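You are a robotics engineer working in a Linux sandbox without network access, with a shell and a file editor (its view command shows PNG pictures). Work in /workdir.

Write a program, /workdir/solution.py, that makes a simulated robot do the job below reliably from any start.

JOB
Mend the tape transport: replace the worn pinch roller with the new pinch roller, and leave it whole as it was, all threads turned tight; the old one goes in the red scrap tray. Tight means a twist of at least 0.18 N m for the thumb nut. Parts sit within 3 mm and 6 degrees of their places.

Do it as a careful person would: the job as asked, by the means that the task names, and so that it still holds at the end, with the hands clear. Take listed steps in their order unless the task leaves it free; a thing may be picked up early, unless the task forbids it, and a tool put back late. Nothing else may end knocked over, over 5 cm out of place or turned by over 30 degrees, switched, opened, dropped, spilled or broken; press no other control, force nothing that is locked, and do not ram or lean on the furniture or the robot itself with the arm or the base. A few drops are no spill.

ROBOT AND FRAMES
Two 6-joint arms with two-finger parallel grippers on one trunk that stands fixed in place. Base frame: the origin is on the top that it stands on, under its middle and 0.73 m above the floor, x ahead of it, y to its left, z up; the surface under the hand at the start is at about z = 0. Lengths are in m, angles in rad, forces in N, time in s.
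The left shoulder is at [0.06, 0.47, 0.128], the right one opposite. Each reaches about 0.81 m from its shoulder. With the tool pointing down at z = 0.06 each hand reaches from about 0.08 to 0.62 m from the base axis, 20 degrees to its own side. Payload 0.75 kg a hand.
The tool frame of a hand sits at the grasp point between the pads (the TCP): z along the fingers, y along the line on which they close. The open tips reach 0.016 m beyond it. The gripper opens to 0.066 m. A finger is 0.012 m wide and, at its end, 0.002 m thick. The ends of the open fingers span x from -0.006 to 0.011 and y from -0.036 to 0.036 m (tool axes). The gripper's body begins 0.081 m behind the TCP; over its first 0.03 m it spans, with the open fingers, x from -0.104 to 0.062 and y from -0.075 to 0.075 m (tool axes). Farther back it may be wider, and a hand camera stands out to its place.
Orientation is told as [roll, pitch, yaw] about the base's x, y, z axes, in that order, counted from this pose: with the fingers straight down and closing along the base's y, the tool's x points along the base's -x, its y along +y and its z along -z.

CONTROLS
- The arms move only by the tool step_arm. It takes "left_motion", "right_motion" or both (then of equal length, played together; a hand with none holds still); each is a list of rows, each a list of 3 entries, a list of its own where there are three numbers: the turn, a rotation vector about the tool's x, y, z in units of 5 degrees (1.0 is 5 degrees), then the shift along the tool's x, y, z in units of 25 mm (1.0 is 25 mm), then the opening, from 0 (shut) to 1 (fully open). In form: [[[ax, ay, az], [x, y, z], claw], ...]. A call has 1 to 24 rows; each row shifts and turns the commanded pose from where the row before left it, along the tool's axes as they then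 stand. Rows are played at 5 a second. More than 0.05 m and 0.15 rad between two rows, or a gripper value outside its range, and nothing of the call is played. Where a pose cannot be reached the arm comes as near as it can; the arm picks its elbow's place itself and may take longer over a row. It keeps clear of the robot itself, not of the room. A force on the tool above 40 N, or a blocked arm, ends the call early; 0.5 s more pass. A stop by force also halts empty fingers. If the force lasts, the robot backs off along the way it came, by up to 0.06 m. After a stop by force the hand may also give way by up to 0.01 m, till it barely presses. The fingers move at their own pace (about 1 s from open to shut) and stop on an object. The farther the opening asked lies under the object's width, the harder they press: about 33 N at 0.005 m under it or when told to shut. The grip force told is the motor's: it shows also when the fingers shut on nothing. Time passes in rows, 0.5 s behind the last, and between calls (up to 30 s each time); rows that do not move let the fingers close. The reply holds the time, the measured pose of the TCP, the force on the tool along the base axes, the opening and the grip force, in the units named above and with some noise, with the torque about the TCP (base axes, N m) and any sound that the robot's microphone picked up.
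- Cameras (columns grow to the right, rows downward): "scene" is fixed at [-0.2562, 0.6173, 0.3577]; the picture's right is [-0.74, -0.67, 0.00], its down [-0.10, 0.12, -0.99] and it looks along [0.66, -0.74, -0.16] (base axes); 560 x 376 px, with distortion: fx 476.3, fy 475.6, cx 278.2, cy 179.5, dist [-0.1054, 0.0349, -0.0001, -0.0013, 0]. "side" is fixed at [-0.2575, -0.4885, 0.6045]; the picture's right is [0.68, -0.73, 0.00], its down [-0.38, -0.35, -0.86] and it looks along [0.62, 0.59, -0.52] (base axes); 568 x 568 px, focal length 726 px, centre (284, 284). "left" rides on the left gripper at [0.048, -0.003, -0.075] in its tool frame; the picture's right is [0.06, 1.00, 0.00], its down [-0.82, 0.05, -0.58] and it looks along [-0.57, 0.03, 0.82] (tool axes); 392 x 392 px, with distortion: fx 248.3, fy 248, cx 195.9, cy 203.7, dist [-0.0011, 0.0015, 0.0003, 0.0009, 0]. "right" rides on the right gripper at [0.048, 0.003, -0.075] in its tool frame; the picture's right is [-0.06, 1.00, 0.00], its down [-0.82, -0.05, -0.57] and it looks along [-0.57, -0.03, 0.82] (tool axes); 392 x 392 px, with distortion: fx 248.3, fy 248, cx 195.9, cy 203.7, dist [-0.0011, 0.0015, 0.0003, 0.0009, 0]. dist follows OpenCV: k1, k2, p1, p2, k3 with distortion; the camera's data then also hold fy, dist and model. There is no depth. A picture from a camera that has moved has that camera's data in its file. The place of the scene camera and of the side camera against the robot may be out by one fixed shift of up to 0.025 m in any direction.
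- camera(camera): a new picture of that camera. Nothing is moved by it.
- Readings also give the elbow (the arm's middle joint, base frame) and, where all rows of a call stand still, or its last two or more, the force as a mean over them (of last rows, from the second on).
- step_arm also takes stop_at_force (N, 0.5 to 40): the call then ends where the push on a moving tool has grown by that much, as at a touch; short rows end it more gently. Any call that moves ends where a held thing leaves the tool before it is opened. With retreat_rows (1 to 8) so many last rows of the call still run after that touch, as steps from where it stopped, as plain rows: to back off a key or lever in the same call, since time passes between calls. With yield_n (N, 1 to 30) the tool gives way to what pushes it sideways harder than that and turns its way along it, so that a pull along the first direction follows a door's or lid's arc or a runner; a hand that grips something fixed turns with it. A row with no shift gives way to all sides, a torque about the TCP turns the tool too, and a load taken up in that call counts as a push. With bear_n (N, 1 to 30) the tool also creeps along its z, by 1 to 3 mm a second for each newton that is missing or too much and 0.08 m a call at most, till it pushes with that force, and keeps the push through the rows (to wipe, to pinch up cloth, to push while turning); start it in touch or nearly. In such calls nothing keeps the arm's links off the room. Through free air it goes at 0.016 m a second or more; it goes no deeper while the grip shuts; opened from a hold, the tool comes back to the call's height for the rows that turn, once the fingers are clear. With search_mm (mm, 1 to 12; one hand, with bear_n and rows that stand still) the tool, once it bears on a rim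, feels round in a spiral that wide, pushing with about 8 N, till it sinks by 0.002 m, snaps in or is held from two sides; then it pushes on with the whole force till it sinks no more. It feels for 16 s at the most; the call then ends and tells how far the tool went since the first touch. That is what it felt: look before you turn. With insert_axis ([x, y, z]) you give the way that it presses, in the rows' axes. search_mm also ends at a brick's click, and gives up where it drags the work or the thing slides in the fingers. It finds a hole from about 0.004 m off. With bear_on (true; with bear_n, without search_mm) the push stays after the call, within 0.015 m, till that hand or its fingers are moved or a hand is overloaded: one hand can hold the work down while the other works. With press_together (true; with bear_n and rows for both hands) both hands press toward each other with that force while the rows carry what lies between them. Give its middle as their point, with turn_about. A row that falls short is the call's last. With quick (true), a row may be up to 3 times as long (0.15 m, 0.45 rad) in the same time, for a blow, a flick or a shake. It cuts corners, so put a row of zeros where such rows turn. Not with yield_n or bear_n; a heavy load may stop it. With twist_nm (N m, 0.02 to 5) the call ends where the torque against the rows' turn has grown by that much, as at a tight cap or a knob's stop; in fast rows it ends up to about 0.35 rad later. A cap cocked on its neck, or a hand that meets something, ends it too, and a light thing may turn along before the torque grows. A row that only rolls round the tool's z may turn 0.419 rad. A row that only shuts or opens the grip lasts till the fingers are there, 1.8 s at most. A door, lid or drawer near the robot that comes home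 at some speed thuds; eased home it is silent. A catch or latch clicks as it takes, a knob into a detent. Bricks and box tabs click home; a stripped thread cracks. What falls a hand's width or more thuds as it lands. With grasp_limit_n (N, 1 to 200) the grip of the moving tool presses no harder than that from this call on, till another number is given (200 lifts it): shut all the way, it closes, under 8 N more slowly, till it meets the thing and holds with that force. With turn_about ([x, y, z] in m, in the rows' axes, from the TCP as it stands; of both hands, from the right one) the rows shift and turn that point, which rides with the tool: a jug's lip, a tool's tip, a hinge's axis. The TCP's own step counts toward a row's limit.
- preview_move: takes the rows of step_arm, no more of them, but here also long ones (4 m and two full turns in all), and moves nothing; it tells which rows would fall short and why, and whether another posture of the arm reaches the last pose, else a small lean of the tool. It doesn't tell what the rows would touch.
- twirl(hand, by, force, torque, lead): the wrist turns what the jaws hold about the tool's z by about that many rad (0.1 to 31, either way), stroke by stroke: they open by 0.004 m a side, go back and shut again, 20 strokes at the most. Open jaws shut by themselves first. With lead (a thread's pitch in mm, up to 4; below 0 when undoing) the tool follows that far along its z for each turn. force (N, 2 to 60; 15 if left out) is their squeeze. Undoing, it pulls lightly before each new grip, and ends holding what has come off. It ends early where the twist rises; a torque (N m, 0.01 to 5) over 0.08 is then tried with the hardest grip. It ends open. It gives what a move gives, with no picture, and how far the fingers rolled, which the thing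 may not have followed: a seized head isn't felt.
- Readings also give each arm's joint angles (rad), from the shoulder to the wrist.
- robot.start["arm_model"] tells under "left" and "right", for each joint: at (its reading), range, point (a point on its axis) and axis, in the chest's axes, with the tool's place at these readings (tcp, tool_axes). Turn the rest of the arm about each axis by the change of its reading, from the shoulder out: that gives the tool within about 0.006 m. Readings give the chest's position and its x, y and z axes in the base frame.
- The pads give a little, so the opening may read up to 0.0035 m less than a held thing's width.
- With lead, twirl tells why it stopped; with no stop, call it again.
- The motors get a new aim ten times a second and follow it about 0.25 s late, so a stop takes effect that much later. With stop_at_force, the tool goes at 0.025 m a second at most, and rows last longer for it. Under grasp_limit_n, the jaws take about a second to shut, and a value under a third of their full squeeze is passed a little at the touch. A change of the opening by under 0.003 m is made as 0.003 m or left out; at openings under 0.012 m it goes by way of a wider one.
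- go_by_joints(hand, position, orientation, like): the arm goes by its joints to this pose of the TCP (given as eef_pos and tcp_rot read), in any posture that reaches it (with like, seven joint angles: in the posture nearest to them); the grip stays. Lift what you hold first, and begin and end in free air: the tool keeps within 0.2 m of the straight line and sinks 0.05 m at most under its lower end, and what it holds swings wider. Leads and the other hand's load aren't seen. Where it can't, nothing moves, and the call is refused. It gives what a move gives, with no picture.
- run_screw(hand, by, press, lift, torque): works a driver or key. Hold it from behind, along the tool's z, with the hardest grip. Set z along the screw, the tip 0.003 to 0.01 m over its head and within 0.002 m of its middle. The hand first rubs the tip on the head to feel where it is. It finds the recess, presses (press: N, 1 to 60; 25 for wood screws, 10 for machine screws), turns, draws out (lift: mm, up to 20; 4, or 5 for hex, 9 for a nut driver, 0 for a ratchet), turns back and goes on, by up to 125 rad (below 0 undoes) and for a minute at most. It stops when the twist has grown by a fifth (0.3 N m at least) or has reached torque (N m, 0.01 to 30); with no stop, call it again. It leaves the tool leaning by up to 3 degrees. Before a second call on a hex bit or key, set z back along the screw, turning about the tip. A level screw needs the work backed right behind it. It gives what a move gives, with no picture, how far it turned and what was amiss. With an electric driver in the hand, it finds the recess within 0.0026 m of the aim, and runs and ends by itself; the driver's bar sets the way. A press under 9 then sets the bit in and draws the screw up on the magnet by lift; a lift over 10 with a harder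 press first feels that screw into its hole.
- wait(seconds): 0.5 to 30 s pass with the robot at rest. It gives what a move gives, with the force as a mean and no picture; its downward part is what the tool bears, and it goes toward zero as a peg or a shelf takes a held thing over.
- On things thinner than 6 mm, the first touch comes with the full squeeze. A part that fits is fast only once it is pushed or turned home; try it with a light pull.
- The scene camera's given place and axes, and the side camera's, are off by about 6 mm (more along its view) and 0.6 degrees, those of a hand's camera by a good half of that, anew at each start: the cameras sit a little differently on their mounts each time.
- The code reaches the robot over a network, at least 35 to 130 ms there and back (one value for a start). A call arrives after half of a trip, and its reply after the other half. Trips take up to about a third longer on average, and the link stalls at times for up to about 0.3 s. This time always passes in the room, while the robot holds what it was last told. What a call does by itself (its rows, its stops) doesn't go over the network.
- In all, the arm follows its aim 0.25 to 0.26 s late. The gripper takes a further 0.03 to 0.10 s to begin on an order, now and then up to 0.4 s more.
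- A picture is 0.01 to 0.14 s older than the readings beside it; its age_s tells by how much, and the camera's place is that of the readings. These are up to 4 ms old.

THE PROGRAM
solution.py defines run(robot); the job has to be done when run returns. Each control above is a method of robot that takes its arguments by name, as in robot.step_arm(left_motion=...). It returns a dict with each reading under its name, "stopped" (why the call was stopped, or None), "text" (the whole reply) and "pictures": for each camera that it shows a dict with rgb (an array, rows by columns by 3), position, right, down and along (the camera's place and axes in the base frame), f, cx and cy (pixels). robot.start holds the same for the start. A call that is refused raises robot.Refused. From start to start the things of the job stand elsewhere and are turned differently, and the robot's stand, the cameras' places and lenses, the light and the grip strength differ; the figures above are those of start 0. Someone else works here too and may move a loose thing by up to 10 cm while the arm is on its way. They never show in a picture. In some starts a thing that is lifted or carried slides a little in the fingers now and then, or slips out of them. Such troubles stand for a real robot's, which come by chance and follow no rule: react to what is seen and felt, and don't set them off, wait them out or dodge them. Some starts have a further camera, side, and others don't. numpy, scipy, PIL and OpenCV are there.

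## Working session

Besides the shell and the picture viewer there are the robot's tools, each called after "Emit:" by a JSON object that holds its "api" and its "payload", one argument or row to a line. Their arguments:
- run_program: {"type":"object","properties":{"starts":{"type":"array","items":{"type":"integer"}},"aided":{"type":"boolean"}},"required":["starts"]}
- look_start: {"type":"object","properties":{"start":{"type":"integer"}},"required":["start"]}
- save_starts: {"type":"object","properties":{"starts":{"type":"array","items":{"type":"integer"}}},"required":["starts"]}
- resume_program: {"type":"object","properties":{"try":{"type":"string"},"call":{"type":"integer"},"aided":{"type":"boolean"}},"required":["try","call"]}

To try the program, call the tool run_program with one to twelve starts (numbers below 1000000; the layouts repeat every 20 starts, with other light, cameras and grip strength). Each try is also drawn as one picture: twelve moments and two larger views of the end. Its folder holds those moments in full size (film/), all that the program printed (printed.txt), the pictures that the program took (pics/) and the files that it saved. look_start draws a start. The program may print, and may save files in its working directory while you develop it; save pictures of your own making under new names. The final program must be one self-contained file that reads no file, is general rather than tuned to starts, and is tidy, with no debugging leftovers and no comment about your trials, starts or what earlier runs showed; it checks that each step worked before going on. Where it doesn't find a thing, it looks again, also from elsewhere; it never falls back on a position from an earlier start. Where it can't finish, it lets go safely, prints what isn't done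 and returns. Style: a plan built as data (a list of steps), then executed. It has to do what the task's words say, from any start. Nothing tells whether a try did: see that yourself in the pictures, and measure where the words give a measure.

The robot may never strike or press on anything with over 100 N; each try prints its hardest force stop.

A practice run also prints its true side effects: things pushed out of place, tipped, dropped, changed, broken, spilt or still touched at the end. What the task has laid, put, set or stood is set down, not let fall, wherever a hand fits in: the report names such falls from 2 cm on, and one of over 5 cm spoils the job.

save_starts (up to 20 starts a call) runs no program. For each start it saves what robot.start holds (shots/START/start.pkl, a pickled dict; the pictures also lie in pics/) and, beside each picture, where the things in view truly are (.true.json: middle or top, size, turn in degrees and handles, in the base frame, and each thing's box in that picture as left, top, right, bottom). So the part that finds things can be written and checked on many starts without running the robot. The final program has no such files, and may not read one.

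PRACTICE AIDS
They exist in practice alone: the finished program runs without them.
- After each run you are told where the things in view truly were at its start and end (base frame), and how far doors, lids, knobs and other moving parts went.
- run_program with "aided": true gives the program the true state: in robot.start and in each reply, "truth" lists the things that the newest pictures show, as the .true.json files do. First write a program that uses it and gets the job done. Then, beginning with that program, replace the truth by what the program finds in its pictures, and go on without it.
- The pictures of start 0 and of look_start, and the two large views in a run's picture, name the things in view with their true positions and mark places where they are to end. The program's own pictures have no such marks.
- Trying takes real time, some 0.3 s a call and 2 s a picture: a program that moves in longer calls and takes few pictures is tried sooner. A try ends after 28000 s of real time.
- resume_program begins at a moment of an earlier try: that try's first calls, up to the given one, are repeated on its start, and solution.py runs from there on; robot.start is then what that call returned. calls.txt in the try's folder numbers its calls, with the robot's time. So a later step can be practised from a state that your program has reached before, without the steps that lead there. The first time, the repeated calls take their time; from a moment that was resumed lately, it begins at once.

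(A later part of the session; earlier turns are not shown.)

```bash
cd /workdir; ls; wc -l src/*.py job.py harness.py inject.py sim.py; cat harness.py; cat inject.py; cat solution.py; cat build.sh
```

```text
__pycache__
an1.py
an2.py
an3.py
an4.py
an5.py
an6.py
an7.py
an8.py
an_dip.py
an_enter.py
an_enter2.py
an_j.py
an_j2.py
an_slide.py
build.sh
core.py
data
dev.py
dump.py
ed.py
exp006.py
fake.py
harness.py
inject.py
job.py
lg.sh
mont.py
pic.py
pics
rect.py
replay.py
runs
shots
sim.py
solution.py
src
src013
src014
src015
start0
t.sh
t_agree.py
t_calib.py
t_cap.py
t_col.py
t_col2.py
t_col3.py
t_data.py
t_dbg.py
t_find.py
t_hand.py
t_lost.py
t_replay.py
t_show.py
t_v1.py
t_v2.py
tools.py
v
viewfit.py
vis0.py
   222 src/a_geometry.py
   217 src/b_vision.py
   274 src/c_arm.py
   381 src/d_world.py
   788 src/e_job.py
  1882 job.py
   101 harness.py
    40 inject.py
   153 sim.py
  4058 total
"""development wrapper round job.py: logs calls, fits and truth; pickles the state at each step"""
import sys,os,pickle,shutil,time,traceback,copy,glob
sys.path.insert(0,'/workdir')
import numpy as np, job
from job import *
np.set_printoptions(precision=1,suppress=True,linewidth=220)
TRUE={'cover':'head cover','shield':'head shield','cap':'roller cap','worn roller':'worn pinch roller','new roller':'new pinch roller','left nut':'thumb nut','right nut':'thumb nut','left spacer':'cover spacer','right spacer':'cover spacer','scrap tray':'red scrap tray','tape transport':'tape transport'}
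class Log:
    def __init__(s,robot,first=0,out='log.txt'):
        s.robot=robot;s.start=robot.start;s.Refused=robot.Refused;s.out=open(out,'w');s.f=open('log_00.pkl','wb') if out=='log.txt' else None;s.k=0
        s.n=first;s.t=robot.start.get('t',0);s.T=robot.start.get('truth',[]);s.dump('start',{},robot.start);s.depth=0;s.last=robot.start
    def dump(s,*e):
        if s.f:
            pickle.dump(e,s.f);s.f.flush()
            if s.f.tell()>30e6: s.k+=1;s.f=open('log_%02d.pkl'%s.k,'wb')
    def __getattr__(s,n):
        if n.startswith('__'): raise AttributeError(n)
        def f(**k):
            r=getattr(s.robot,n)(**k);s.n+=1;s.t=r.get('t',s.t);s.T=r.get('truth',s.T);s.dump(n,k,r)
            if n!='camera': s.last=r
            odd=[l for l in r.get('text','').split('\n') if 'heard' in l or 'stopped' in l or 'short' in l]
            if odd: s.say('!!',*odd)
            return r
        return f
    def say(s,*a): print('c%d t%.0f %s'%(s.n,s.t,' '*s.depth),*a,file=s.out,flush=True)
    def truth(s,body):
        c=[t for t in s.T if t['name']==TRUE.get(body.name) and 'centre' in t]
        if not c: return '-'
        t=min(c,key=lambda t:norm(np.array(t['centre'])-body.frame[:3,3]))
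        return '(%d %d foot %d yaw %d tilt %d)'%(*np.round(np.array(t['centre'][:2])*1e3),round(t['foot_top_z'][0]*1e3),t['yaw'],t['tilt'])
L=None;J=None;STEP=-1;VIEWS=[]
def short(x):
    if isinstance(x,(Body,)): return x.name
    if isinstance(x,Arm): return x.side[0].upper()
    if isinstance(x,(float,np.floating)): return '%.4g'%x
    if isinstance(x,(str,int,bool,np.bool_)) or x is None: return str(x)
    return '.'
def trace(cls,name,after=None,enter=True):
    old=getattr(cls,name)
    def f(self,*a,**k):
        if enter: L.say(name,*map(short,a))
        L.depth+=1
        try: r=old(self,*a,**k)
        except Trouble as e:
            if not getattr(e,'told',0): L.say('TROUBLE',e);e.told=1
            raise
        finally: L.depth-=1
        if after: after(self,r,*a,**k)
        return r
    f.__name__=name;setattr(cls,name,f)
def mm(f): return f[:3,3]*1e3
def install():
    for n in 'surround close_on take set_down let_go park bring fetch enter press spot seek recover lift inspect comes_off run_down firm_up write_off look_closely confirm dip'.split():
        if hasattr(Job,n): trace(Job,n)
    def scene(self,fit,view,arm,tries,*a): self._fit=fit;self._tries=tries
    trace(World,'fit_scene',scene,False)
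    def look(self,view,arm):
        f=self._fit;del self._fit;rel=inv(self.board.frame)@self.deck.frame
        L.say('look',arm.side[0],'sup %.2f b%d d%d/%d'%(f.support,f.hits[f.owners==1].sum(),f.hits[f.owners==2].sum(),(f.owners==2).sum()),'WIDE'*(self._tries>1),'PUZZLING'*bool(view.puzzling),'tool',mm(inv(self.deck.frame)@arm.frame),'w%.2f'%arm.wrist,'deck',mm(rel)[:2],'%.1f'%np.degrees(yaw_of(rel)),L.truth(self.deck))
    trace(World,'look',look,False)
    def loc(self,fit,body,*a,**k): L.fit=fit
    trace(View,'locate',loc,False)
    def held(self,r,view,arm,part):
        L.say('held',part.name,r,'sup %.2f/%d'%(L.fit.support,len(L.fit.hits)),'local',mm(part.local),'tilt %.1f'%np.degrees(np.arccos(np.clip(-part.local[2,2],-1,1))),'at',mm(inv(self.deck.frame)@part.frame),'%.1f'%np.degrees(tilt_of(inv(self.deck.frame)@part.frame)),'open %.1f'%(arm.opening*1e3),L.truth(part))
    trace(World,'refit_held',held,False)
    def acc(self,r,view,thing,fits,*a):
        L.say('accept',thing.name,r,[(round(float(f.support),2),int(f.hits.sum())) for f in sorted(fits,key=lambda f:-f.merit)[:3]],mm(thing.frame),'up %.2f'%thing.frame[2,2],getattr(thing.carrier,'name','-')[:5],L.truth(thing))
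    trace(World,'accept',acc,False)
    trace(World,'gap_to_seat',lambda self,r,view,part:L.say('gap',part.name,r if r is None else round(r*1e3,1),'sup %.2f/%d'%(L.fit.support,len(L.fit.hits)),L.truth(part)),False)
    trace(Job,'turn_nut',lambda self,r,arm,nut,*a,**k:L.say('turned',r,'out %.3f'%nut.turns_out,'w %.3f'%arm.wrist,'tz',arm.torque,'open %.1f'%(arm.opening*1e3)),False)
    trace(Job,'twist_nut',lambda self,r,arm,nut,a:L.say('twist %.3f'%a,'out %.3f'%nut.turns_out,'w %.3f'%arm.wrist,'strain Nm %.2f'%(arm.strain[5]*10.4),'tz',arm.torque,'net %.2f'%r,'open %.1f'%(arm.opening*1e3)),False)
    def played(arm,r,track,touching=False,**k):
        if touching: L.say('touch',r,'tool',mm(inv(J.deck.frame)@arm.frame),'F',*L.last[arm.side+'_contact_force'],'open %.1f'%(arm.opening*1e3),*['%s=%s'%e for e in k.items()])
    trace(Arm,'play',played,False)
def save(i):
    for a in J.arms.values(): a.robot=None
    pickle.dump((L.n,J),open('state_%02d.pkl'%i,'wb'))
    for a in J.arms.values(): a.robot=L
def upgrade(J):
    for n,p in make_parts().items():
        q=J.parts[n]
        for k,v in vars(p).items():
            if k in('shapes','tint','entries','width','tips','span','face','centre') or not hasattr(q,k): setattr(q,k,v)
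    for k,v in vars(World(J.arms)).items():
        if not hasattr(J.world,k): setattr(J.world,k,v)
def main(robot,state=None,first=0,last=99,experiment=None,call=0):
    global L,J,STEP
    shutil.copy(job.__file__,'job_used.py');L=Log(robot,call);install()
    try:
        if state is None: J=Job(L)
        else:
            L.n,J=pickle.load(open('/workdir/runs/%s/state_%02d.pkl'%(state,first),'rb'))
            for a in J.arms.values(): a.robot=L
            upgrade(J)
        if experiment: experiment(J,L)
        for i,step in list(enumerate(PLAN))[first:last]:
            STEP=i;save(i);L.say('=== STEP',i,step[0].__name__,*step[1:])
            if not J.attempt(*step): print('FAILED at',i);J.attempt(Job.give_up);return
        save(last if last<99 else len(PLAN));print('DONE')
    except Exception:
        L.say(traceback.format_exc());print(traceback.format_exc()[-400:])
"""practice experiments: lets go of a part after a lift, to try the program's own recovery"""
import os,re,numpy as np,harness as H
from job import *
def drops(plan):
    "plan: {(step,name):(dx,dy,dz,lean)}"
    old=Job.lift
    def lift(self,arm,part,*a):
        old(self,arm,part,*a);key=(H.STEP,part.name)
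        if key in plan:
            dx,dy,dz,lean=plan.pop(key);H.L.say('INJECT drop',part.name,dx,dy,dz,lean)
            self.move(arm,(pose((dx,dy,dz))@arm.frame@pitched(lean),.08))
            arm.play([arm.joints,min(FULL_OPENING,part.width+.008),arm.joints,0.],touching=True)
            if arm.opening>part.width-.004: arm.play([0.],touching=True)
            self.check_hold(arm)
    Job.lift=lift
def grips(series):
    old=Job.take;done=[]
    def take(self,arm,part):
        if part.name=='cap' and not done:
            done.append(1);self.surround(arm,part);yaw=yaw_of(arm.frame)
            for tips,lead,side in series:
                goal=lambda:hand(*(part.frame[:3,3]+(0,0,tips*1e-3+TIP)),yaw)@pose((-lead*1e-3,side*1e-3,0))
                self.steer(arm,goal,.0007,.0006,part);H.L.say('INJECT grip',tips,lead,side,H.mm(inv(arm.frame)@part.frame))
                arm.play([0.,arm.joints,arm.joints],touching=True)
                if abs(arm.opening-part.width)>.002: raise Trouble('ejected')
                self.world.look(arm);arm.play([arm.joints,part.span],touching=True)
        old(self,arm,part)
    Job.take=take
def start(): return int(re.search(r'start(\d+)',os.getcwd()).group(1))
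def r015(J,L):
    s=start()
    D={21:{(13,'cap'):(-.01,0,.05,.6),(17,'right spacer'):(0,0,.05,.6),(22,'left nut'):(0,0,.07,.6)},
       22:{(12,'new roller'):(0,0,.05,.6),(16,'shield'):(0,0,.04,0),(19,'cover'):(0,0,.04,0),(20,'right nut'):(0,0,.05,-.7)},
       23:{(3,'left nut'):(.006,.005,.02,0),(8,'left spacer'):(-.008,0,.01,0),(13,'cap'):(-.01,0,.07,-.7)},
       37:{(7,'cover'):(.005,0,.005,0),(10,'shield'):(-.005,0,.005,0),(15,'worn roller'):(0,0,.05,.6)},
       38:{(11,'worn roller'):(-.01,0,.02,0),(22,'left nut'):(0,0,.09,0)},
       31:{(5,'right nut'):(-.03,0,.03,0),(9,'right spacer'):(-.04,0,.02,0),(18,'left spacer'):(0,0,.1,0)}}
    if s in D: drops(D[s])
    if s==26: grips([(t,3,0) for t in(1.5,2.5,3.5,4.5,5.5,6.5,7.5)])
    if s==28: grips([(2.5,3,2),(2.5,3,-3),(2.5,1,0),(2.5,5,0),(2.5,-1,0),(2.5,7,0),(2.5,-3,0),(2.5,9,0)])
import sys
sys.path.insert(0,'/workdir')
import harness,inject
def run(robot): harness.main(robot,experiment=inject.r015)
cat /workdir/src/[a-z]_*.py > /workdir/job.py
```

```bash
cd /workdir; cat src/a_geometry.py
```

```text
"""Replaces the pinch roller of a tape transport, guided by the two hand cameras.

The transport, its parts and the board are models of boxes and discs, fitted to the edges in the
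pictures. The same fits correct the arms' readings. The job itself is the list PLAN at the end.
"""

from itertools import chain, islice, product

import cv2
import numpy as np
from scipy.linalg import block_diag
from scipy.ndimage import maximum_filter
from scipy.signal import fftconvolve
from scipy.spatial.transform import Rotation


class Trouble(Exception):
    """A step did not work."""


# ---------------------------------------------------------------- poses

DOWN = np.diag([-1.0, 1.0, -1.0])
TURN = 2 * np.pi
AROUND = np.radians(np.arange(-180, 180, 15))
inv = np.linalg.inv
norm = np.linalg.norm


def turn(vector):
    return cv2.Rodrigues(np.asarray(vector, float))[0]


def turn_vector(matrix):
    return Rotation.from_matrix(matrix).as_rotvec()


def pose(position=(0, 0, 0), axes=np.eye(3)):
    result = np.eye(4)
    result[:3, :3], result[:3, 3] = axes, position
    return result


def level(x, y, z, yaw=0.0):
    return pose((x, y, z), turn((0, 0, yaw)))


def hand(x, y, z, yaw=0.0):
    """A tool pose with the fingers straight down."""
    return level(x, y, z, yaw) @ pose(axes=DOWN)


def pitched(angle):
    return pose(axes=turn((0, angle, 0)))


def yaw_of(frame):
    return np.arctan2(-frame[0, 1], frame[1, 1])


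def tilt_of(frame):
    return np.arccos(min(1.0, abs(frame[2, 2])))


def wrapped(angle):
    return (angle + np.pi) % TURN - np.pi


def nudged(frame, change):
    """The frame shifted by change[:3] and turned about its origin by change[3:]."""
    return pose(frame[:3, 3] + change[:3], turn(change[3:]) @ frame[:3, :3])


def raised(frame, height):
    return pose(frame[:3, 3] + (0, 0, height), frame[:3, :3])


def difference(goal, frame):
    return np.r_[goal[:3, 3] - frame[:3, 3], turn_vector(goal[:3, :3] @ frame[:3, :3].T)]


def carry(frame, points):
    return np.asarray(points) @ frame[:3, :3].T + frame[:3, 3]


def spread(shift, angle, frame=np.eye(4)):
    """Covariance of a pose from the deviations of its shifts and turns along the frame's axes."""
    axes = np.kron(np.eye(2), frame[:3, :3])
    return axes @ np.diag(np.r_[np.broadcast_to(shift, 3), np.broadcast_to(angle, 3)] ** 2) @ axes.T


# ---------------------------------------------------------------- shapes


class Box:
    def __init__(self, x, y, size_x, size_y, foot, top, step=0.005, drawn=True):
        self.low = np.array([x - size_x / 2, y - size_y / 2, foot])
        self.high = np.array([x + size_x / 2, y + size_y / 2, top])
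        self.middle, self.radius = np.array([x, y]), np.hypot(size_x, size_y) / 2
        self.foot, self.top, self.step, self.drawn = foot, top, step, drawn

    def edges(self, eye):
        """Points and directions along the edges that face the eye. A side seen edge-on does not count."""
        margin = np.array([1, 1, 0]) * 0.014 * (eye[2] - self.top) ** 2 / (self.top - self.foot)
        ends, facing = (self.low, self.high), (eye < self.low - margin, eye > self.high + margin)
        found = [np.zeros((0, 6))]
        for along, b, c in ((0, 1, 2), (1, 0, 2), (2, 0, 1)):
            count = max(1 if along == 2 else 5, int((self.high - self.low)[along] / self.step))
            for i, j in ((0, 0), (0, 1), (1, 0), (1, 1)):
                if facing[i][b] or facing[j][c]:
                    line = np.zeros((count, 6))
                    line[:, :3] = self.low + np.outer((np.arange(count) + 0.5) / count, self.high - self.low)
                    line[:, b], line[:, c], line[:, 3 + along] = ends[i][b], ends[j][c], 1
                    found.append(line)
        return np.vstack(found)

    def hides(self, eye, points):
        ray = points - eye + 1e-9
        a, b = (self.low - eye) / ray, (self.high - eye) / ray
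        enter, leave = np.minimum(a, b).max(1), np.maximum(a, b).min(1)
        return (enter < leave) & (enter < 0.997) & (leave > 0)

    def distance(self, points):
        return np.maximum(self.low - points, points - self.high).max(1)


class Rim(Box):
    """The outside of an open box: it is seen, but things can be in it."""

    def distance(self, points):
        return np.ones(len(points))

    def hides(self, eye, points):
        return np.zeros(len(points), bool)


class Disc:
    """An upright cylinder; rings are the radii of further circles on its ends."""

    def __init__(self, x, y, radius, foot, top, rings=(), drawn=True):
        self.middle, self.radius, self.foot, self.top = np.array([x, y]), radius, foot, top
        self.rings, self.drawn = rings, drawn

    def edges(self, eye):
        def circle(radius, z, angles):
            c, s = np.cos(angles), np.sin(angles)
            return np.c_[self.middle[0] + radius * c, self.middle[1] + radius * s, z + 0 * c, -s, c, 0 * c]

        def around(radius):
            return np.linspace(0, TURN, int(6 + 2200 * radius), endpoint=False)

        near, far = (self.top, self.foot) if eye[2] > self.foot else (self.foot, self.top)
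        found = [circle(radius, near, around(radius)) for radius in (self.radius, *self.rings)]
        away = eye[:2] - self.middle
        if norm(away) > 1.2 * self.radius and self.top - self.foot > 0.002:
            toward, half = np.arctan2(away[1], away[0]), np.arccos(self.radius / norm(away))
            angles = around(self.radius) - np.pi
            found.append(circle(self.radius, far, toward + angles[np.abs(angles) < half]))
            for z in np.arange(self.foot + 0.002, self.top - 0.001, 0.003):
                sides = circle(self.radius, z, toward + np.array([-half, half]))
                sides[:, 3:] = 0, 0, 1
                found.append(sides)
        return np.vstack(found)

    def hides(self, eye, points):
        ray, start = points - eye + 1e-9, eye[:2] - self.middle
        a, b = (ray[:, :2] ** 2).sum(1), ray[:, :2] @ start
        root = np.sqrt(np.maximum(b * b - a * (start @ start - (0.98 * self.radius) ** 2), 0))
        z0, z1 = (self.foot - eye[2]) / ray[:, 2], (self.top - eye[2]) / ray[:, 2]
        enter = np.maximum((-b - root) / a, np.minimum(z0, z1))
        leave = np.minimum((-b + root) / a, np.maximum(z0, z1))
        return (enter < leave) & (enter < 0.997) & (leave > 0)

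    def distance(self, points):
        return np.max([norm(points[:, :2] - self.middle, axis=1) - self.radius,
                       self.foot - points[:, 2], points[:, 2] - self.top], 0)


class Body:
    """A rigid thing. It may ride on a carrier: the board, the deck or a hand.

    `tint` is how much redder, bluer and at most lighter than the board its top looks, as logarithms.
    It is `astray` while it has not been seen from close by since it fell or was moved.
    """

    def __init__(self, name, shapes, tint=None):
        self.name, self.shapes, self.tint = name, shapes, tint
        self.radius, self.height = shapes[0].radius, max(shape.top for shape in shapes)
        self.face = next(shape for shape in shapes if shape.drawn)
        self.round = isinstance(self.face, Disc)
        self.centre = np.array([0, 0, (self.face.foot + self.face.top) / 2])
        self.carrier, self.local = None, np.eye(4)
        self.untouched, self.astray = True, False

    @property
    def frame(self):
        return self.local if self.carrier is None else self.carrier.frame @ self.local

    def put(self, frame, carrier=None):
        self.carrier, self.local = carrier, frame if carrier is None else inv(carrier.frame) @ frame

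    def edges(self, eye, frame):
        eye = carry(inv(frame), eye)
        found = np.vstack([shape.edges(eye) for shape in self.shapes if shape.drawn])
        return np.c_[carry(frame, found[:, :3]), found[:, 3:] @ frame[:3, :3].T]

    def hides(self, eye, points, frame):
        back = inv(frame)
        eye, points = carry(back, eye), carry(back, points)
        return np.any([shape.hides(eye, points) for shape in self.shapes], 0)

    def top_points(self, scales):
        """Points on the top face, along its outline shrunk by each scale."""
        rim = self.face.edges(np.array([0, 0, 1.0]))[:, :3]
        rim = rim[norm(rim[:, :2], axis=1) > 0.9 * self.radius] if self.round else rim
        return np.vstack([rim * (scale, scale, 1) for scale in scales])

    def distance(self, points):
        points = carry(inv(self.frame), points)
        return np.min([shape.distance(points) for shape in self.shapes], 0)
```

```bash
cd /workdir; cat src/b_vision.py
```

```text
# ---------------------------------------------------------------- pictures

TIP = 0.0164
STILL = spread(1e-6, 1e-6)


class Fingers(Body):
    """The edges near both fingertips, each with the dark finger on its left."""

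    def __init__(self, opening):
        super().__init__("fingers", [Disc(0, 0, 0, 0, 0)])
        lines = []
        for side in (-1, 1):
            y = side * opening / 2
            for start, way, steps, sense in (
                    ((0.0086, y, TIP), (-1, 0, 0), np.linspace(0.002, 0.0075, 8), 1),
                    ((-0.00086, y, TIP), (-0.2255, side * 0.03, -1), np.linspace(0.002, 0.016, 10), 1),
                    ((0.0086, y + side * 0.0033, TIP), (0.253, side * 0.251, -1), np.linspace(0.002, 0.012, 10), -1)):
                lines.append(np.c_[start + np.outer(steps, way), np.tile(way, (len(steps), 1)) * -side * sense])
        self.lines = np.vstack(lines)

    def edges(self, eye, frame):
        return self.lines


class Fit:
    """Poses fitted to a picture: the camera's first, then one for each group of bodies."""

    def __init__(self, frames, covariance, surprise, pixels, hits, owners):
        self.frames, self.covariance = frames, covariance
        self.pixels, self.hits, self.owners = pixels, hits, owners
        self.support = hits.sum() / max(len(hits), 1)
        self.merit = 2 * hits.sum() - len(hits) - surprise

    def shows(self, support):
        """Whether this share of the edges is there, and enough of them are in view."""
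        return self.support > support and self.hits.sum() >= 38 * support


class View:
    """One picture of a hand camera, whose pose in the base frame is `camera`."""

    def __init__(self, picture):
        self.rgb = picture["rgb"]
        self.image = cv2.GaussianBlur(self.rgb.astype(np.float32), (0, 0), 0.7)
        self.focal = np.array([picture["f"], picture.get("fy", picture["f"])])
        self.centre = np.array([picture["cx"], picture["cy"]])
        self.dist = np.array(picture.get("dist", np.zeros(5)), float)
        axes = np.array([picture["right"], picture["down"], picture["along"]]).T
        self.camera = pose(picture["position"], turn(turn_vector(axes)))
        self.free = np.ones(self.rgb.shape[:2], bool)

    def project(self, points, camera=None):
        seen = carry(inv(self.camera if camera is None else camera), points)
        x, y = (seen[..., i] / np.maximum(seen[..., 2], 1e-3) for i in (0, 1))
        k1, k2, p1, p2, k3 = self.dist
        r2 = np.minimum(x * x + y * y, 4)
        gain = 1 + r2 * (k1 + r2 * (k2 + r2 * k3))
        pixels = np.stack([x * gain + 2 * p1 * x * y + p2 * (r2 + 2 * x * x),
                           y * gain + 2 * p2 * x * y + p1 * (r2 + 2 * y * y)], -1)
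        return np.clip(self.centre + self.focal * pixels, -3000, 3000)

    def shows(self, pixels):
        height, width = self.free.shape
        u, v = pixels[..., 0], pixels[..., 1]
        inside = (u > 2) & (v > 2) & (u < width - 3) & (v < height - 3)
        return inside & self.free[np.where(inside, v, 0).astype(int), np.where(inside, u, 0).astype(int)]

    def sample(self, pixels):
        pixels = np.asarray(pixels, np.float32)
        return cv2.remap(self.image, pixels[..., 0], pixels[..., 1], cv2.INTER_LINEAR,
                         borderMode=cv2.BORDER_REPLICATE)

    def hide_fingers(self, mount, opening):
        covered = np.zeros(self.free.shape, np.uint8)
        finger = [(0.0095, 0, TIP), (-0.001, 0, TIP), (0.009, 0.002, TIP), (-0.001, 0.002, TIP),
                  (-0.021, 0.001, -0.06), (-0.021, 0.022, -0.06), (0.023, 0.002, -0.04), (0.023, 0.017, -0.04)]
        knuckle = [(x, y, z) for x, z in ((0.02, -0.034), (0.033, -0.044), (0.03, -0.052), (0.0, -0.06))
                   for y in (0.002, 0.03)] + [(-0.015, 0.05, -0.068)]
        for side in (-1, 1):
            for corners in (finger, knuckle):
                outline = self.project((np.array(corners) + (0, opening / 2, 0)) * (1, side, 1), mount)
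                cv2.fillConvexPoly(covered, cv2.convexHull(outline.astype(np.int32)), 1)
        self.free = cv2.dilate(covered, np.ones((7, 7))) == 0

    def crossings(self, pixels, normals, reach, dark_to_light=False):
        """Offsets and strengths of the colour steps along each normal."""
        offsets = np.arange(-reach - 1.5, reach + 1.6, 0.5)
        along = normals[:, ::-1] * (-1, 1)
        line = pixels[:, None] + offsets[:, None] * normals[:, None]
        profile = sum(self.sample(line + t * along[:, None]) for t in (-1.5, 0, 1.5)) / 3
        change = profile[:, 4:] - profile[:, :-4]
        grey = change.mean(2)
        if dark_to_light:
            size = np.maximum(grey, 0)
        else:
            size = np.sqrt(grey ** 2 + 1.5 * ((change - grey[..., None]) ** 2).sum(2))
        before, here, after = size[:, :-2], size[:, 1:-1], size[:, 2:]
        strength = here / (2 * np.sqrt(profile[:, 3:-3].mean(2) + 6))
        strength *= (here >= before) & (here > after) & (strength > 0.3)
        fine = np.clip(0.25 * (before - after) / np.minimum(before - 2 * here + after, -1e-6), -0.5, 0.5)
        return offsets[3:-3] + fine, np.minimum(strength, 1.5)

    def outline(self, groups, others, frames):
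        """The edges that the picture should show, and the number of the group that each belongs to."""
        eye = frames[0][:3, 3]
        placed = [(owner, body, frames[owner] @ inv(group[0].frame) @ body.frame)
                  for owner, group in enumerate(groups, 1) for body in group]
        edges = [body.edges(eye, frame) for _, body, frame in placed]
        owners = np.repeat([owner for owner, _, _ in placed], [len(found) for found in edges])
        edges = np.vstack(edges)
        seen = self.shows(self.project(edges[:, :3], frames[0]))
        for _, body, frame in placed + [(0, body, body.frame) for body in others]:
            seen[seen] = ~body.hides(eye, edges[seen, :3], frame)
        return edges[seen], owners[seen]

    def align(self, groups, others, covariance, reaches, start=0.0, **options):
        """Shifts the camera and each group of bodies until their edges lie on the picture's."""
        def shifted():
            return [nudged(frame, change) for frame, change in zip(guess, drift.reshape(-1, 6))]

        guess = [self.camera] + [group[0].frame for group in groups]
        prior, drift = inv(covariance), np.zeros(len(covariance)) + start
        for reach in reaches:
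            frames = shifted()
            edges, owners = self.outline(groups, others, frames)
            if len(edges) < 8:
                return Fit(guess, covariance, 0, np.zeros((0, 2)), np.zeros(0, bool), np.zeros(0, int))
            points = edges[:, :3]
            pixels = self.project(points, frames[0])
            along = self.project(points + 1e-5 * edges[:, 3:], frames[0]) - pixels
            normals = along[:, ::-1] * (1, -1) / (norm(along, axis=1, keepdims=True) + 1e-12)
            offsets, strength = self.crossings(pixels, normals, reach, **options)
            pull = np.stack([((self.project(points + 1e-5 * e, frames[0]) - pixels) * normals).sum(1) / 1e-5
                             for e in np.eye(3)], 1)
            signs = [-1] + [(owners == i)[:, None] for i in range(1, len(frames))]
            slope = np.hstack([sign * np.c_[pull, np.cross(points - frame[:3, 3], pull)]
                               for sign, frame in zip(signs, frames)])
            change = np.zeros(len(drift))
            for scale in np.geomspace(0.6 * reach, max(0.7, reach / 6), 6):
                weights = strength * np.exp(-0.5 * ((offsets - (slope @ change)[:, None]) / scale) ** 2)
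                total = weights.sum(1)
                aim = (weights * offsets).sum(1) / (total + 1e-9)
                trust = total / (total + 0.15) / max(scale, 1.2) ** 2
                information = slope.T @ (trust[:, None] * slope) + prior
                change = np.linalg.solve(information, slope.T @ (trust * aim) - prior @ drift)
            drift = drift + change
        return Fit(shifted(), inv(information), drift @ prior @ drift,
                   pixels + normals * (slope @ change)[:, None], total > 0.2, owners)

    def search(self, groups, others, covariance, tries, reaches=(12, 7, 4, 3), **options):
        """The best of several fits that begin at poses scattered about the guess."""
        scatter = np.random.default_rng(0).multivariate_normal(np.zeros(len(covariance)), covariance, tries)
        fits = [self.align(groups, others, covariance, (4, 3), **options)]
        fits += [self.align(groups, others, covariance, reaches, start * (i > 0), **options)
                 for i, start in enumerate(scatter)]
        return max(fits, key=lambda fit: fit.merit)

    def locate(self, body, others, doubt, tries=1, reaches=(7, 4, 3)):
        """Fits one body while the camera stays."""
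        return self.search([[body]], others, block_diag(STILL, doubt), tries, reaches)

    def edge_map(self, pixels, blur):
        """The edges on a grid of pixels, as complex numbers at twice their normals' angles."""
        image = self.sample(pixels)
        change = np.gradient(image, axis=0) + 1j * np.gradient(image, axis=1)
        grey = change.mean(2)
        field = grey ** 2 + 1.5 * ((change - grey[..., None]) ** 2).sum(2)
        strength = np.clip(np.sqrt(np.abs(field) / (image.mean(2) + 6)) - 0.15, 0, 0.6)
        field *= strength * self.shows(pixels) / (np.abs(field) + 1e-9)
        return cv2.GaussianBlur(field.real, (0, 0), blur) + 1j * cv2.GaussianBlur(field.imag, (0, 0), blur)

    def sweep(self, faces, centre, span, yaws, cell, blur):
        """Places (x, y, yaw) near the centre where the top faces, as (shape, height), match; best first."""
        axis = np.arange(-span, span, cell)
        grid = np.stack(np.meshgrid(centre[0] + axis, centre[1] + axis, indexing="ij"), -1)
        scores = np.zeros((len(yaws), len(axis), len(axis)))
        for shape, height in faces:
            field = self.edge_map(self.project(np.dstack([grid, np.full(grid.shape[:2], height)])), blur)
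            rim = shape.edges(np.r_[shape.middle, 1.0])
            half = int(norm(rim[:, :2], axis=1).max() / cell) + 2
            for score, yaw in zip(scores, yaws):
                spots, ways = (np.exp(1j * yaw) * (rim[:, i] + 1j * rim[:, i + 1]) for i in (0, 3))
                stencil = np.zeros((2 * half + 1, 2 * half + 1), complex)
                cells = [half - np.round(part / cell).astype(int) for part in (spots.real, spots.imag)]
                np.add.at(stencil, tuple(cells), -np.conj(ways) ** 2)
                score += fftconvolve(field, stencil, "same").real
        peaks = np.argwhere((scores == maximum_filter(scores, (3, 9, 9))) & (scores > 0.25 * scores.max()))
        peaks = peaks[np.argsort(-scores[tuple(peaks.T)])]
        return [(*grid[i, j], yaws[k]) for k, i, j in peaks[:40]]

    def scan(self, body, frames, span):
        """Shifts each pose on the level, within the span, to where the body's outline matches. Best first."""
        eye, size = self.camera[:3, 3], self.free.shape[::-1]
        field = self.edge_map(np.dstack(np.indices(size)), 1.2)
        axis = np.arange(-span, span, 0.002)
        shifts = np.stack(np.meshgrid(axis, axis, 0.0), -1).reshape(-1, 3)
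        found = []
        for frame in frames:
            edges = body.edges(eye, frame)
            edges = edges[~body.hides(eye, edges[:, :3], frame)]
            points = edges[:, :3]
            ways = (self.project(points + 1e-5 * edges[:, 3:]) - self.project(points)) @ (1, 1j)
            u, v = np.clip(self.project(points + shifts[:, None]).round(), 0, np.subtract(size, 1)).astype(int).T
            scores = (-np.exp(-2j * np.angle(ways)) @ field[u, v]).real / np.sqrt(len(points))
            found.append((scores.max(), nudged(frame, np.r_[shifts[scores.argmax()], 0, 0, 0])))
        return [frame for score, frame in sorted(found, key=lambda pair: -pair[0]) if score > 0]

    def colour(self, points, others):
        """Median colour of those points that can be seen, or None."""
        pixels = self.project(points)
        seen = self.shows(pixels)
        for body in others:
            seen &= ~body.hides(self.camera[:3, 3], points, body.frame)
        return np.median(self.sample(pixels[seen][None])[0], 0) if seen.sum() > 5 else None
```

```bash
cd /workdir; cat src/c_arm.py
```

```text
# ---------------------------------------------------------------- arms

JOINTS = [0, 1, 3, 4, 5, 6]
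FULL_OPENING = 0.066
DEAD_BAND = np.array([0.003, 0.0155, 0.0077, 0.003, 0.005, 0.003])
SHOULDER = np.eye(6)[1]
STIFFNESS = np.array([43, 265, 227, 10.4, 37, 10.4])
WRIST_LIMIT, HAND_LENGTH, FULL_STRETCH = 3.0, 0.2, 0.596
WANDER = spread(0.0007, 0.003)


class Arm:
    """One arm with soft joints, steered in the base frame.

    Its `errors` are learnt from its pictures: offsets of the joints, of the tool and of the arm's
    foot, and a remainder that holds only near the present pose.
    """

    def __init__(self, robot, side, sounds):
        self.robot, self.side, self.sounds = robot, side, sounds
        start = robot.start
        model = start["arm_model"][side]
        chest = pose(start["chest position"], np.array(start["chest axes"], float).T)
        self.zero = np.array(model["at"])[JOINTS]
        self.limits = np.array(model["range"])[JOINTS]
        self.axes = np.array(model["axis"])[JOINTS] @ chest[:3, :3].T
        self.axes /= norm(self.axes, axis=1, keepdims=True)
        self.pivots = carry(chest, np.array(model["point"])[JOINTS])
        self.home = chest @ pose(model["tcp"], turn(turn_vector(np.array(model["tool_axes"]).T)))
        self.roll_sense = np.sign(self.axes[5] @ self.home[:3, 2])
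        self.note(start)
        self.told_mount = self.mount = inv(self.told) @ View(start["pictures"][side]).camera
        self.errors, self.strain = np.zeros(24), -self.slack(self.joints)[0]
        self.acquainted, self.board_colour = False, None
        self.claw = min(1.0, self.opening / FULL_OPENING)

    # kinematics

    def forward(self, joints):
        """The tool's pose and its Jacobian, as the robot reckons them."""
        frame, axes, pivots = np.eye(4), [], []
        for axis, pivot, angle in zip(self.axes, self.pivots, joints - self.zero):
            axes.append(frame[:3, :3] @ axis)
            pivots.append(carry(frame, pivot))
            rotation = turn(axis * angle)
            frame = frame @ pose(pivot - rotation @ pivot, rotation)
        frame = frame @ self.home
        return frame, np.c_[np.cross(axes, frame[:3, 3] - pivots), axes].T

    def true_pose(self, joints, errors=None):
        """The same with the errors allowed for."""
        errors = self.errors if errors is None else errors
        frame, jacobian = self.forward(joints + errors[:6])
        foot, tool = nudged(np.eye(4), errors[12:18]), nudged(np.eye(4), errors[6:12])
        return nudged(foot @ frame @ tool, errors[18:]), jacobian

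    @staticmethod
    def solve(model, goal, joints):
        """Joints at which model(joints) is the goal, and whether they were found."""
        for _ in range(40):
            frame, jacobian = model(joints)
            miss = difference(goal, frame)
            if np.abs(miss).max() < 1e-5:
                return joints, True
            step = np.linalg.solve(jacobian.T @ jacobian + 1e-5 * np.eye(6), jacobian.T @ miss)
            joints = joints + step * min(1, 0.3 / np.abs(step).max())
        return joints, False

    def slack(self, joints):
        """How far the joints' aims have to lead them against gravity, and how much farther to move them."""
        out = norm(self.forward(joints)[0][:2, 3] - self.pivots[1, :2]) - 0.33
        return -0.06 * out * SHOULDER, DEAD_BAND + 0.028 * out * SHOULDER

    @property
    def frame(self):
        return self.true_pose(self.joints)[0]

    @property
    def wrist(self):
        return -self.roll_sense * self.joints[5]

    # readings

    def note(self, reply):
        text = reply.get("text", "")
        self.hindrance = reply.get("stopped") or ("out of reach" if "out of reach" in text else "")
        self.sounds += [line for line in text.splitlines() if "heard" in line]
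        axes = Rotation.from_euler("xyz", reply[self.side + "_tcp_rot"]).as_matrix() @ DOWN
        self.told = pose(reply[self.side + "_eef_pos"], axes)
        self.joints = self.solve(self.forward, self.told, np.array(reply[self.side + "_joint angles"])[JOINTS])[0]
        self.opening, self.torque = reply[self.side + "_gripper_width"], reply[self.side + "_torque"][2]

    def first_doubt(self):
        """Covariance of the errors before any picture."""
        joints = 0.03 ** 2 * np.eye(6)
        shift = self.forward(self.joints)[1][:3]
        gain = joints @ shift.T @ inv(shift @ joints @ shift.T + 0.007 ** 2 * np.eye(3))
        return block_diag(joints - gain @ shift @ joints, spread(0.0004, 0.006), spread(0.0015, 0.003), WANDER)

    def picture(self):
        view = View(self.robot.camera(camera=self.side)["pictures"][self.side])
        joints = self.solve(self.forward, view.camera @ inv(self.told_mount), self.joints)[0]
        self.joints, self.strain = joints, self.strain + self.joints - joints
        if self.mount is self.told_mount and self.opening > FULL_OPENING - 0.002:
            self.find_fingers(view)
        view.camera = self.frame @ self.mount
        view.hide_fingers(self.mount, self.opening)
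        return view

    def find_fingers(self, view):
        """Measures where the camera truly sits against the fingertips."""
        view.camera = self.told_mount
        fit = view.search([[Fingers(self.opening)]], [], block_diag(spread(0.003, 1e-5), STILL), 6, dark_to_light=True)
        if fit.support > 0.8:
            self.mount = fit.frames[0]

    def camera_slope(self):
        """How the camera's pose changes with each of the errors."""
        camera = self.frame @ self.mount
        return np.stack([difference(self.true_pose(self.joints, self.errors + 1e-5 * e)[0] @ self.mount, camera)
                         for e in np.eye(24)], 1) / 1e-5

    # motion

    def send(self, rows, **options):
        """Plays the rows. Returns whether nothing hindered them."""
        for first in range(0, len(rows), 24):
            try:
                self.note(self.robot.step_arm(**{self.side + "_motion": rows[first:first + 24]}, **options))
            except self.robot.Refused as refusal:
                raise Trouble(f"a move was refused: {refusal}") from refusal
            if self.hindrance:
                self.strain = -self.slack(self.joints)[0]
                return False
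        return True

    def play(self, track, touching=False, force=0.0, boldness=1.0, **options):
        """Leads the joints through the track, pushing each through its dead band first.

        The track holds joint angles, and plain numbers where the opening is to change. With a force the
        hand also bears up (or down, below zero) on its way. Returns whether it was played to its end.
        """
        began = last = self.joints
        sag, band = self.slack(last)
        asked, rows = self.forward(last + sag + self.strain)[0], []
        strain, moving = np.clip(self.strain, -band, band), np.zeros(6)
        bend = self.true_pose(self.joints)[1][2] * force / STIFFNESS * (0, 1, 1, 0, 0, 0)
        for entry in [last] * bool(norm(strain - self.strain) > 0.003 and not force) + list(track):
            if np.isscalar(entry):
                self.claw = float(np.clip(entry / FULL_OPENING, 0, 1))
                rows.append([[0, 0, 0], [0, 0, 0], self.claw])
                continue
            way = entry - last
            if way[5] and not way[:5].any():
                shift, angle = np.zeros(3), np.array([0, 0, way[5] * self.roll_sense])
                goal, parts = asked @ pose(axes=turn(angle)), abs(way[5]) / 0.415
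            else:
                (sag, band), push = self.slack(entry), np.clip(np.abs(way) / 0.001, 0, 1)
                strain = strain + boldness * push * (np.sign(way) * band - strain)
                moving = np.where(push > 0.5, np.sign(way), moving)
                goal = self.forward(entry + sag + strain + bend)[0]
                step = inv(asked) @ goal
                shift, angle = step[:3, 3], turn_vector(step[:3, :3])
                parts = max(norm(shift) / 0.049, norm(angle) / 0.148, np.abs(way[1:3]).max() / 0.075)
            parts = max(1, int(np.ceil(parts)))
            rows += [[(np.degrees(angle / parts) / 5).tolist(),
                      (turn(-angle * i / parts) @ shift / parts / 0.025).tolist(), self.claw] for i in range(parts)]
            asked, last = goal, entry
        if not self.send(rows, **options):
            return False
        sag, band = self.slack(self.joints)
        self.strain = self.solve(self.forward, asked, last)[0] - self.joints - sag
        if not touching:
            slid = (np.abs(self.joints - began) > 0.002) & (moving != 0)
            self.strain = np.where(slid, moving * band, np.clip(self.strain, -band, band))
        return True

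    def reach(self, goal, near=None):
        """Joints that put the tool at the goal."""
        joints, reached = self.solve(self.true_pose, goal, self.joints if near is None else near)
        if not reached:
            raise Trouble(f"the {self.side} arm cannot reach {goal[:3, 3].round(3)}")
        return joints

    def can_take(self, goal):
        """Whether the joints have room for this pose."""
        if abs(self.wrist_for(goal)) > WRIST_LIMIT - 0.2:
            return False
        if tilt_of(goal) < 0.2:
            return True
        joints, reached = self.solve(self.true_pose, goal, self.rolled(self.wrist_for(goal)))
        room = np.minimum(joints - self.limits[:, 0], self.limits[:, 1] - joints)
        return reached and joints[4] > 0.35 and room.min() > 0.2

    def stretch(self, frame):
        """Distance from the shoulder to the wrist when the fingers work on something at this place."""
        return norm(frame[:3, 3] + (0, 0, HAND_LENGTH + 0.035) - self.pivots[1])

    def drawn_in(self, goal):
        """The goal, moved level toward the shoulder as far as it lies out of reach."""
        offset = goal[:3, 3] - HAND_LENGTH * goal[:3, 2] - self.pivots[1]
        share = np.sqrt(max(FULL_STRETCH ** 2 - offset[2] ** 2, 0.01)) / norm(offset[:2])
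        return nudged(goal, np.r_[offset[:2] * min(0, share - 1), np.zeros(4)])

    def bearing(self, frame):
        x, y = frame[:2, 3] - self.pivots[0, :2]
        return np.arctan2(y, x)

    def wrist_for(self, goal):
        """The wrist's angle at the goal, counted anticlockwise from above."""
        return wrapped(self.wrist + yaw_of(goal) - yaw_of(self.frame) - self.bearing(goal) + self.bearing(self.frame))

    def track(self, legs):
        """Joints, row by row, along straight legs given as (tool pose, speed)."""
        frame, joints, track = self.frame, self.joints, []
        for goal, speed in legs:
            goal = self.drawn_in(goal)
            shift, swing = goal[:3, 3] - frame[:3, 3], wrapped(yaw_of(goal) - yaw_of(frame))
            wrist = swing - self.roll_sense * joints[5] - self.bearing(goal) + self.bearing(frame)
            swing += wrapped(wrist) - wrist
            lean = turn_vector(turn((0, 0, -swing)) @ goal[:3, :3] @ frame[:3, :3].T)
            count = max(1, int(np.ceil(max(norm(shift) / (0.2 * speed), (abs(swing) + norm(lean)) / 0.135))))
            steps = np.ones(count) if count < 3 else np.r_[0.5, np.ones(count - 1), 0.4, 0.1]
            for part in np.cumsum(steps) / steps.sum():
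                axes = turn((0, 0, part * swing)) @ turn(part * lean) @ frame[:3, :3]
                joints = self.reach(pose(frame[:3, 3] + part * shift, axes), joints)
                joints[5] = np.clip(joints[5], -WRIST_LIMIT, WRIST_LIMIT)
                track.append(joints)
            frame = goal
        return track

    def move(self, *legs, opening=None, **options):
        if opening is not None:
            self.claw = float(np.clip(opening / FULL_OPENING, 0, 1))
        track = self.track(legs)
        return self.play(track + track[-1:], **options)

    def settle(self, goal, within, height_within=0.0015, point=(0, 0, 0), lever=0.03):
        """Trims a point of the tool onto its goal, mostly with the joints that stick least.

        The lever is how far from that point a turn about the upright matters.
        """
        weights = np.array([1, 1, within / height_within, 0.04, 0.04, 1.5 * lever])
        for attempt in range(max(5, round(0.005 / within))):
            frame, jacobian = self.true_pose(self.joints)
            miss = difference(goal @ pose(point), frame @ pose(point))
            if (norm(miss[:2]) < within and abs(miss[2]) < height_within and norm(miss[3:5]) < 0.025
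                    and abs(miss[5]) * lever < within):
                return
            jacobian[:3] += np.cross(jacobian[3:].T, frame[:3, :3] @ point).T
            options = []
            for used in ([0, 4, 5], [0, 1, 4, 5], [0, 1, 2, 3, 4, 5]):
                step = np.zeros(6)
                step[used] = np.linalg.lstsq(weights[:, None] * jacobian[:, used], weights * miss, rcond=None)[0]
                options.append((norm(weights * (miss - jacobian @ step)) + 0.6 * within * len(used), step))
            step = min(options, key=lambda option: option[0])[1]
            if not self.play([self.joints + 0.9 * step], boldness=0.9 ** (attempt % 5)):
                return

    def dipped(self, depth, joints=None):
        """The joints with the shoulder alone turned so that the tool sinks by this depth."""
        joints = self.joints if joints is None else joints
        return joints - SHOULDER * depth / self.true_pose(joints)[1][2, 1]

    def rolled(self, angle, joints=None):
        """The joints with the wrist alone set to this angle."""
        return np.r_[(self.joints if joints is None else joints)[:5], -self.roll_sense * angle]

    def twist(self, angle):
        """Turns the wrist's aim clockwise by a small angle, on top of what it bears already."""
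        before = self.joints[5]
        if self.send([[[0, 0, np.degrees(angle) / 5], [0, 0, 0], self.claw], [[0, 0, 0], [0, 0, 0], self.claw]]):
            self.strain[5] += self.roll_sense * angle - (self.joints[5] - before)
```

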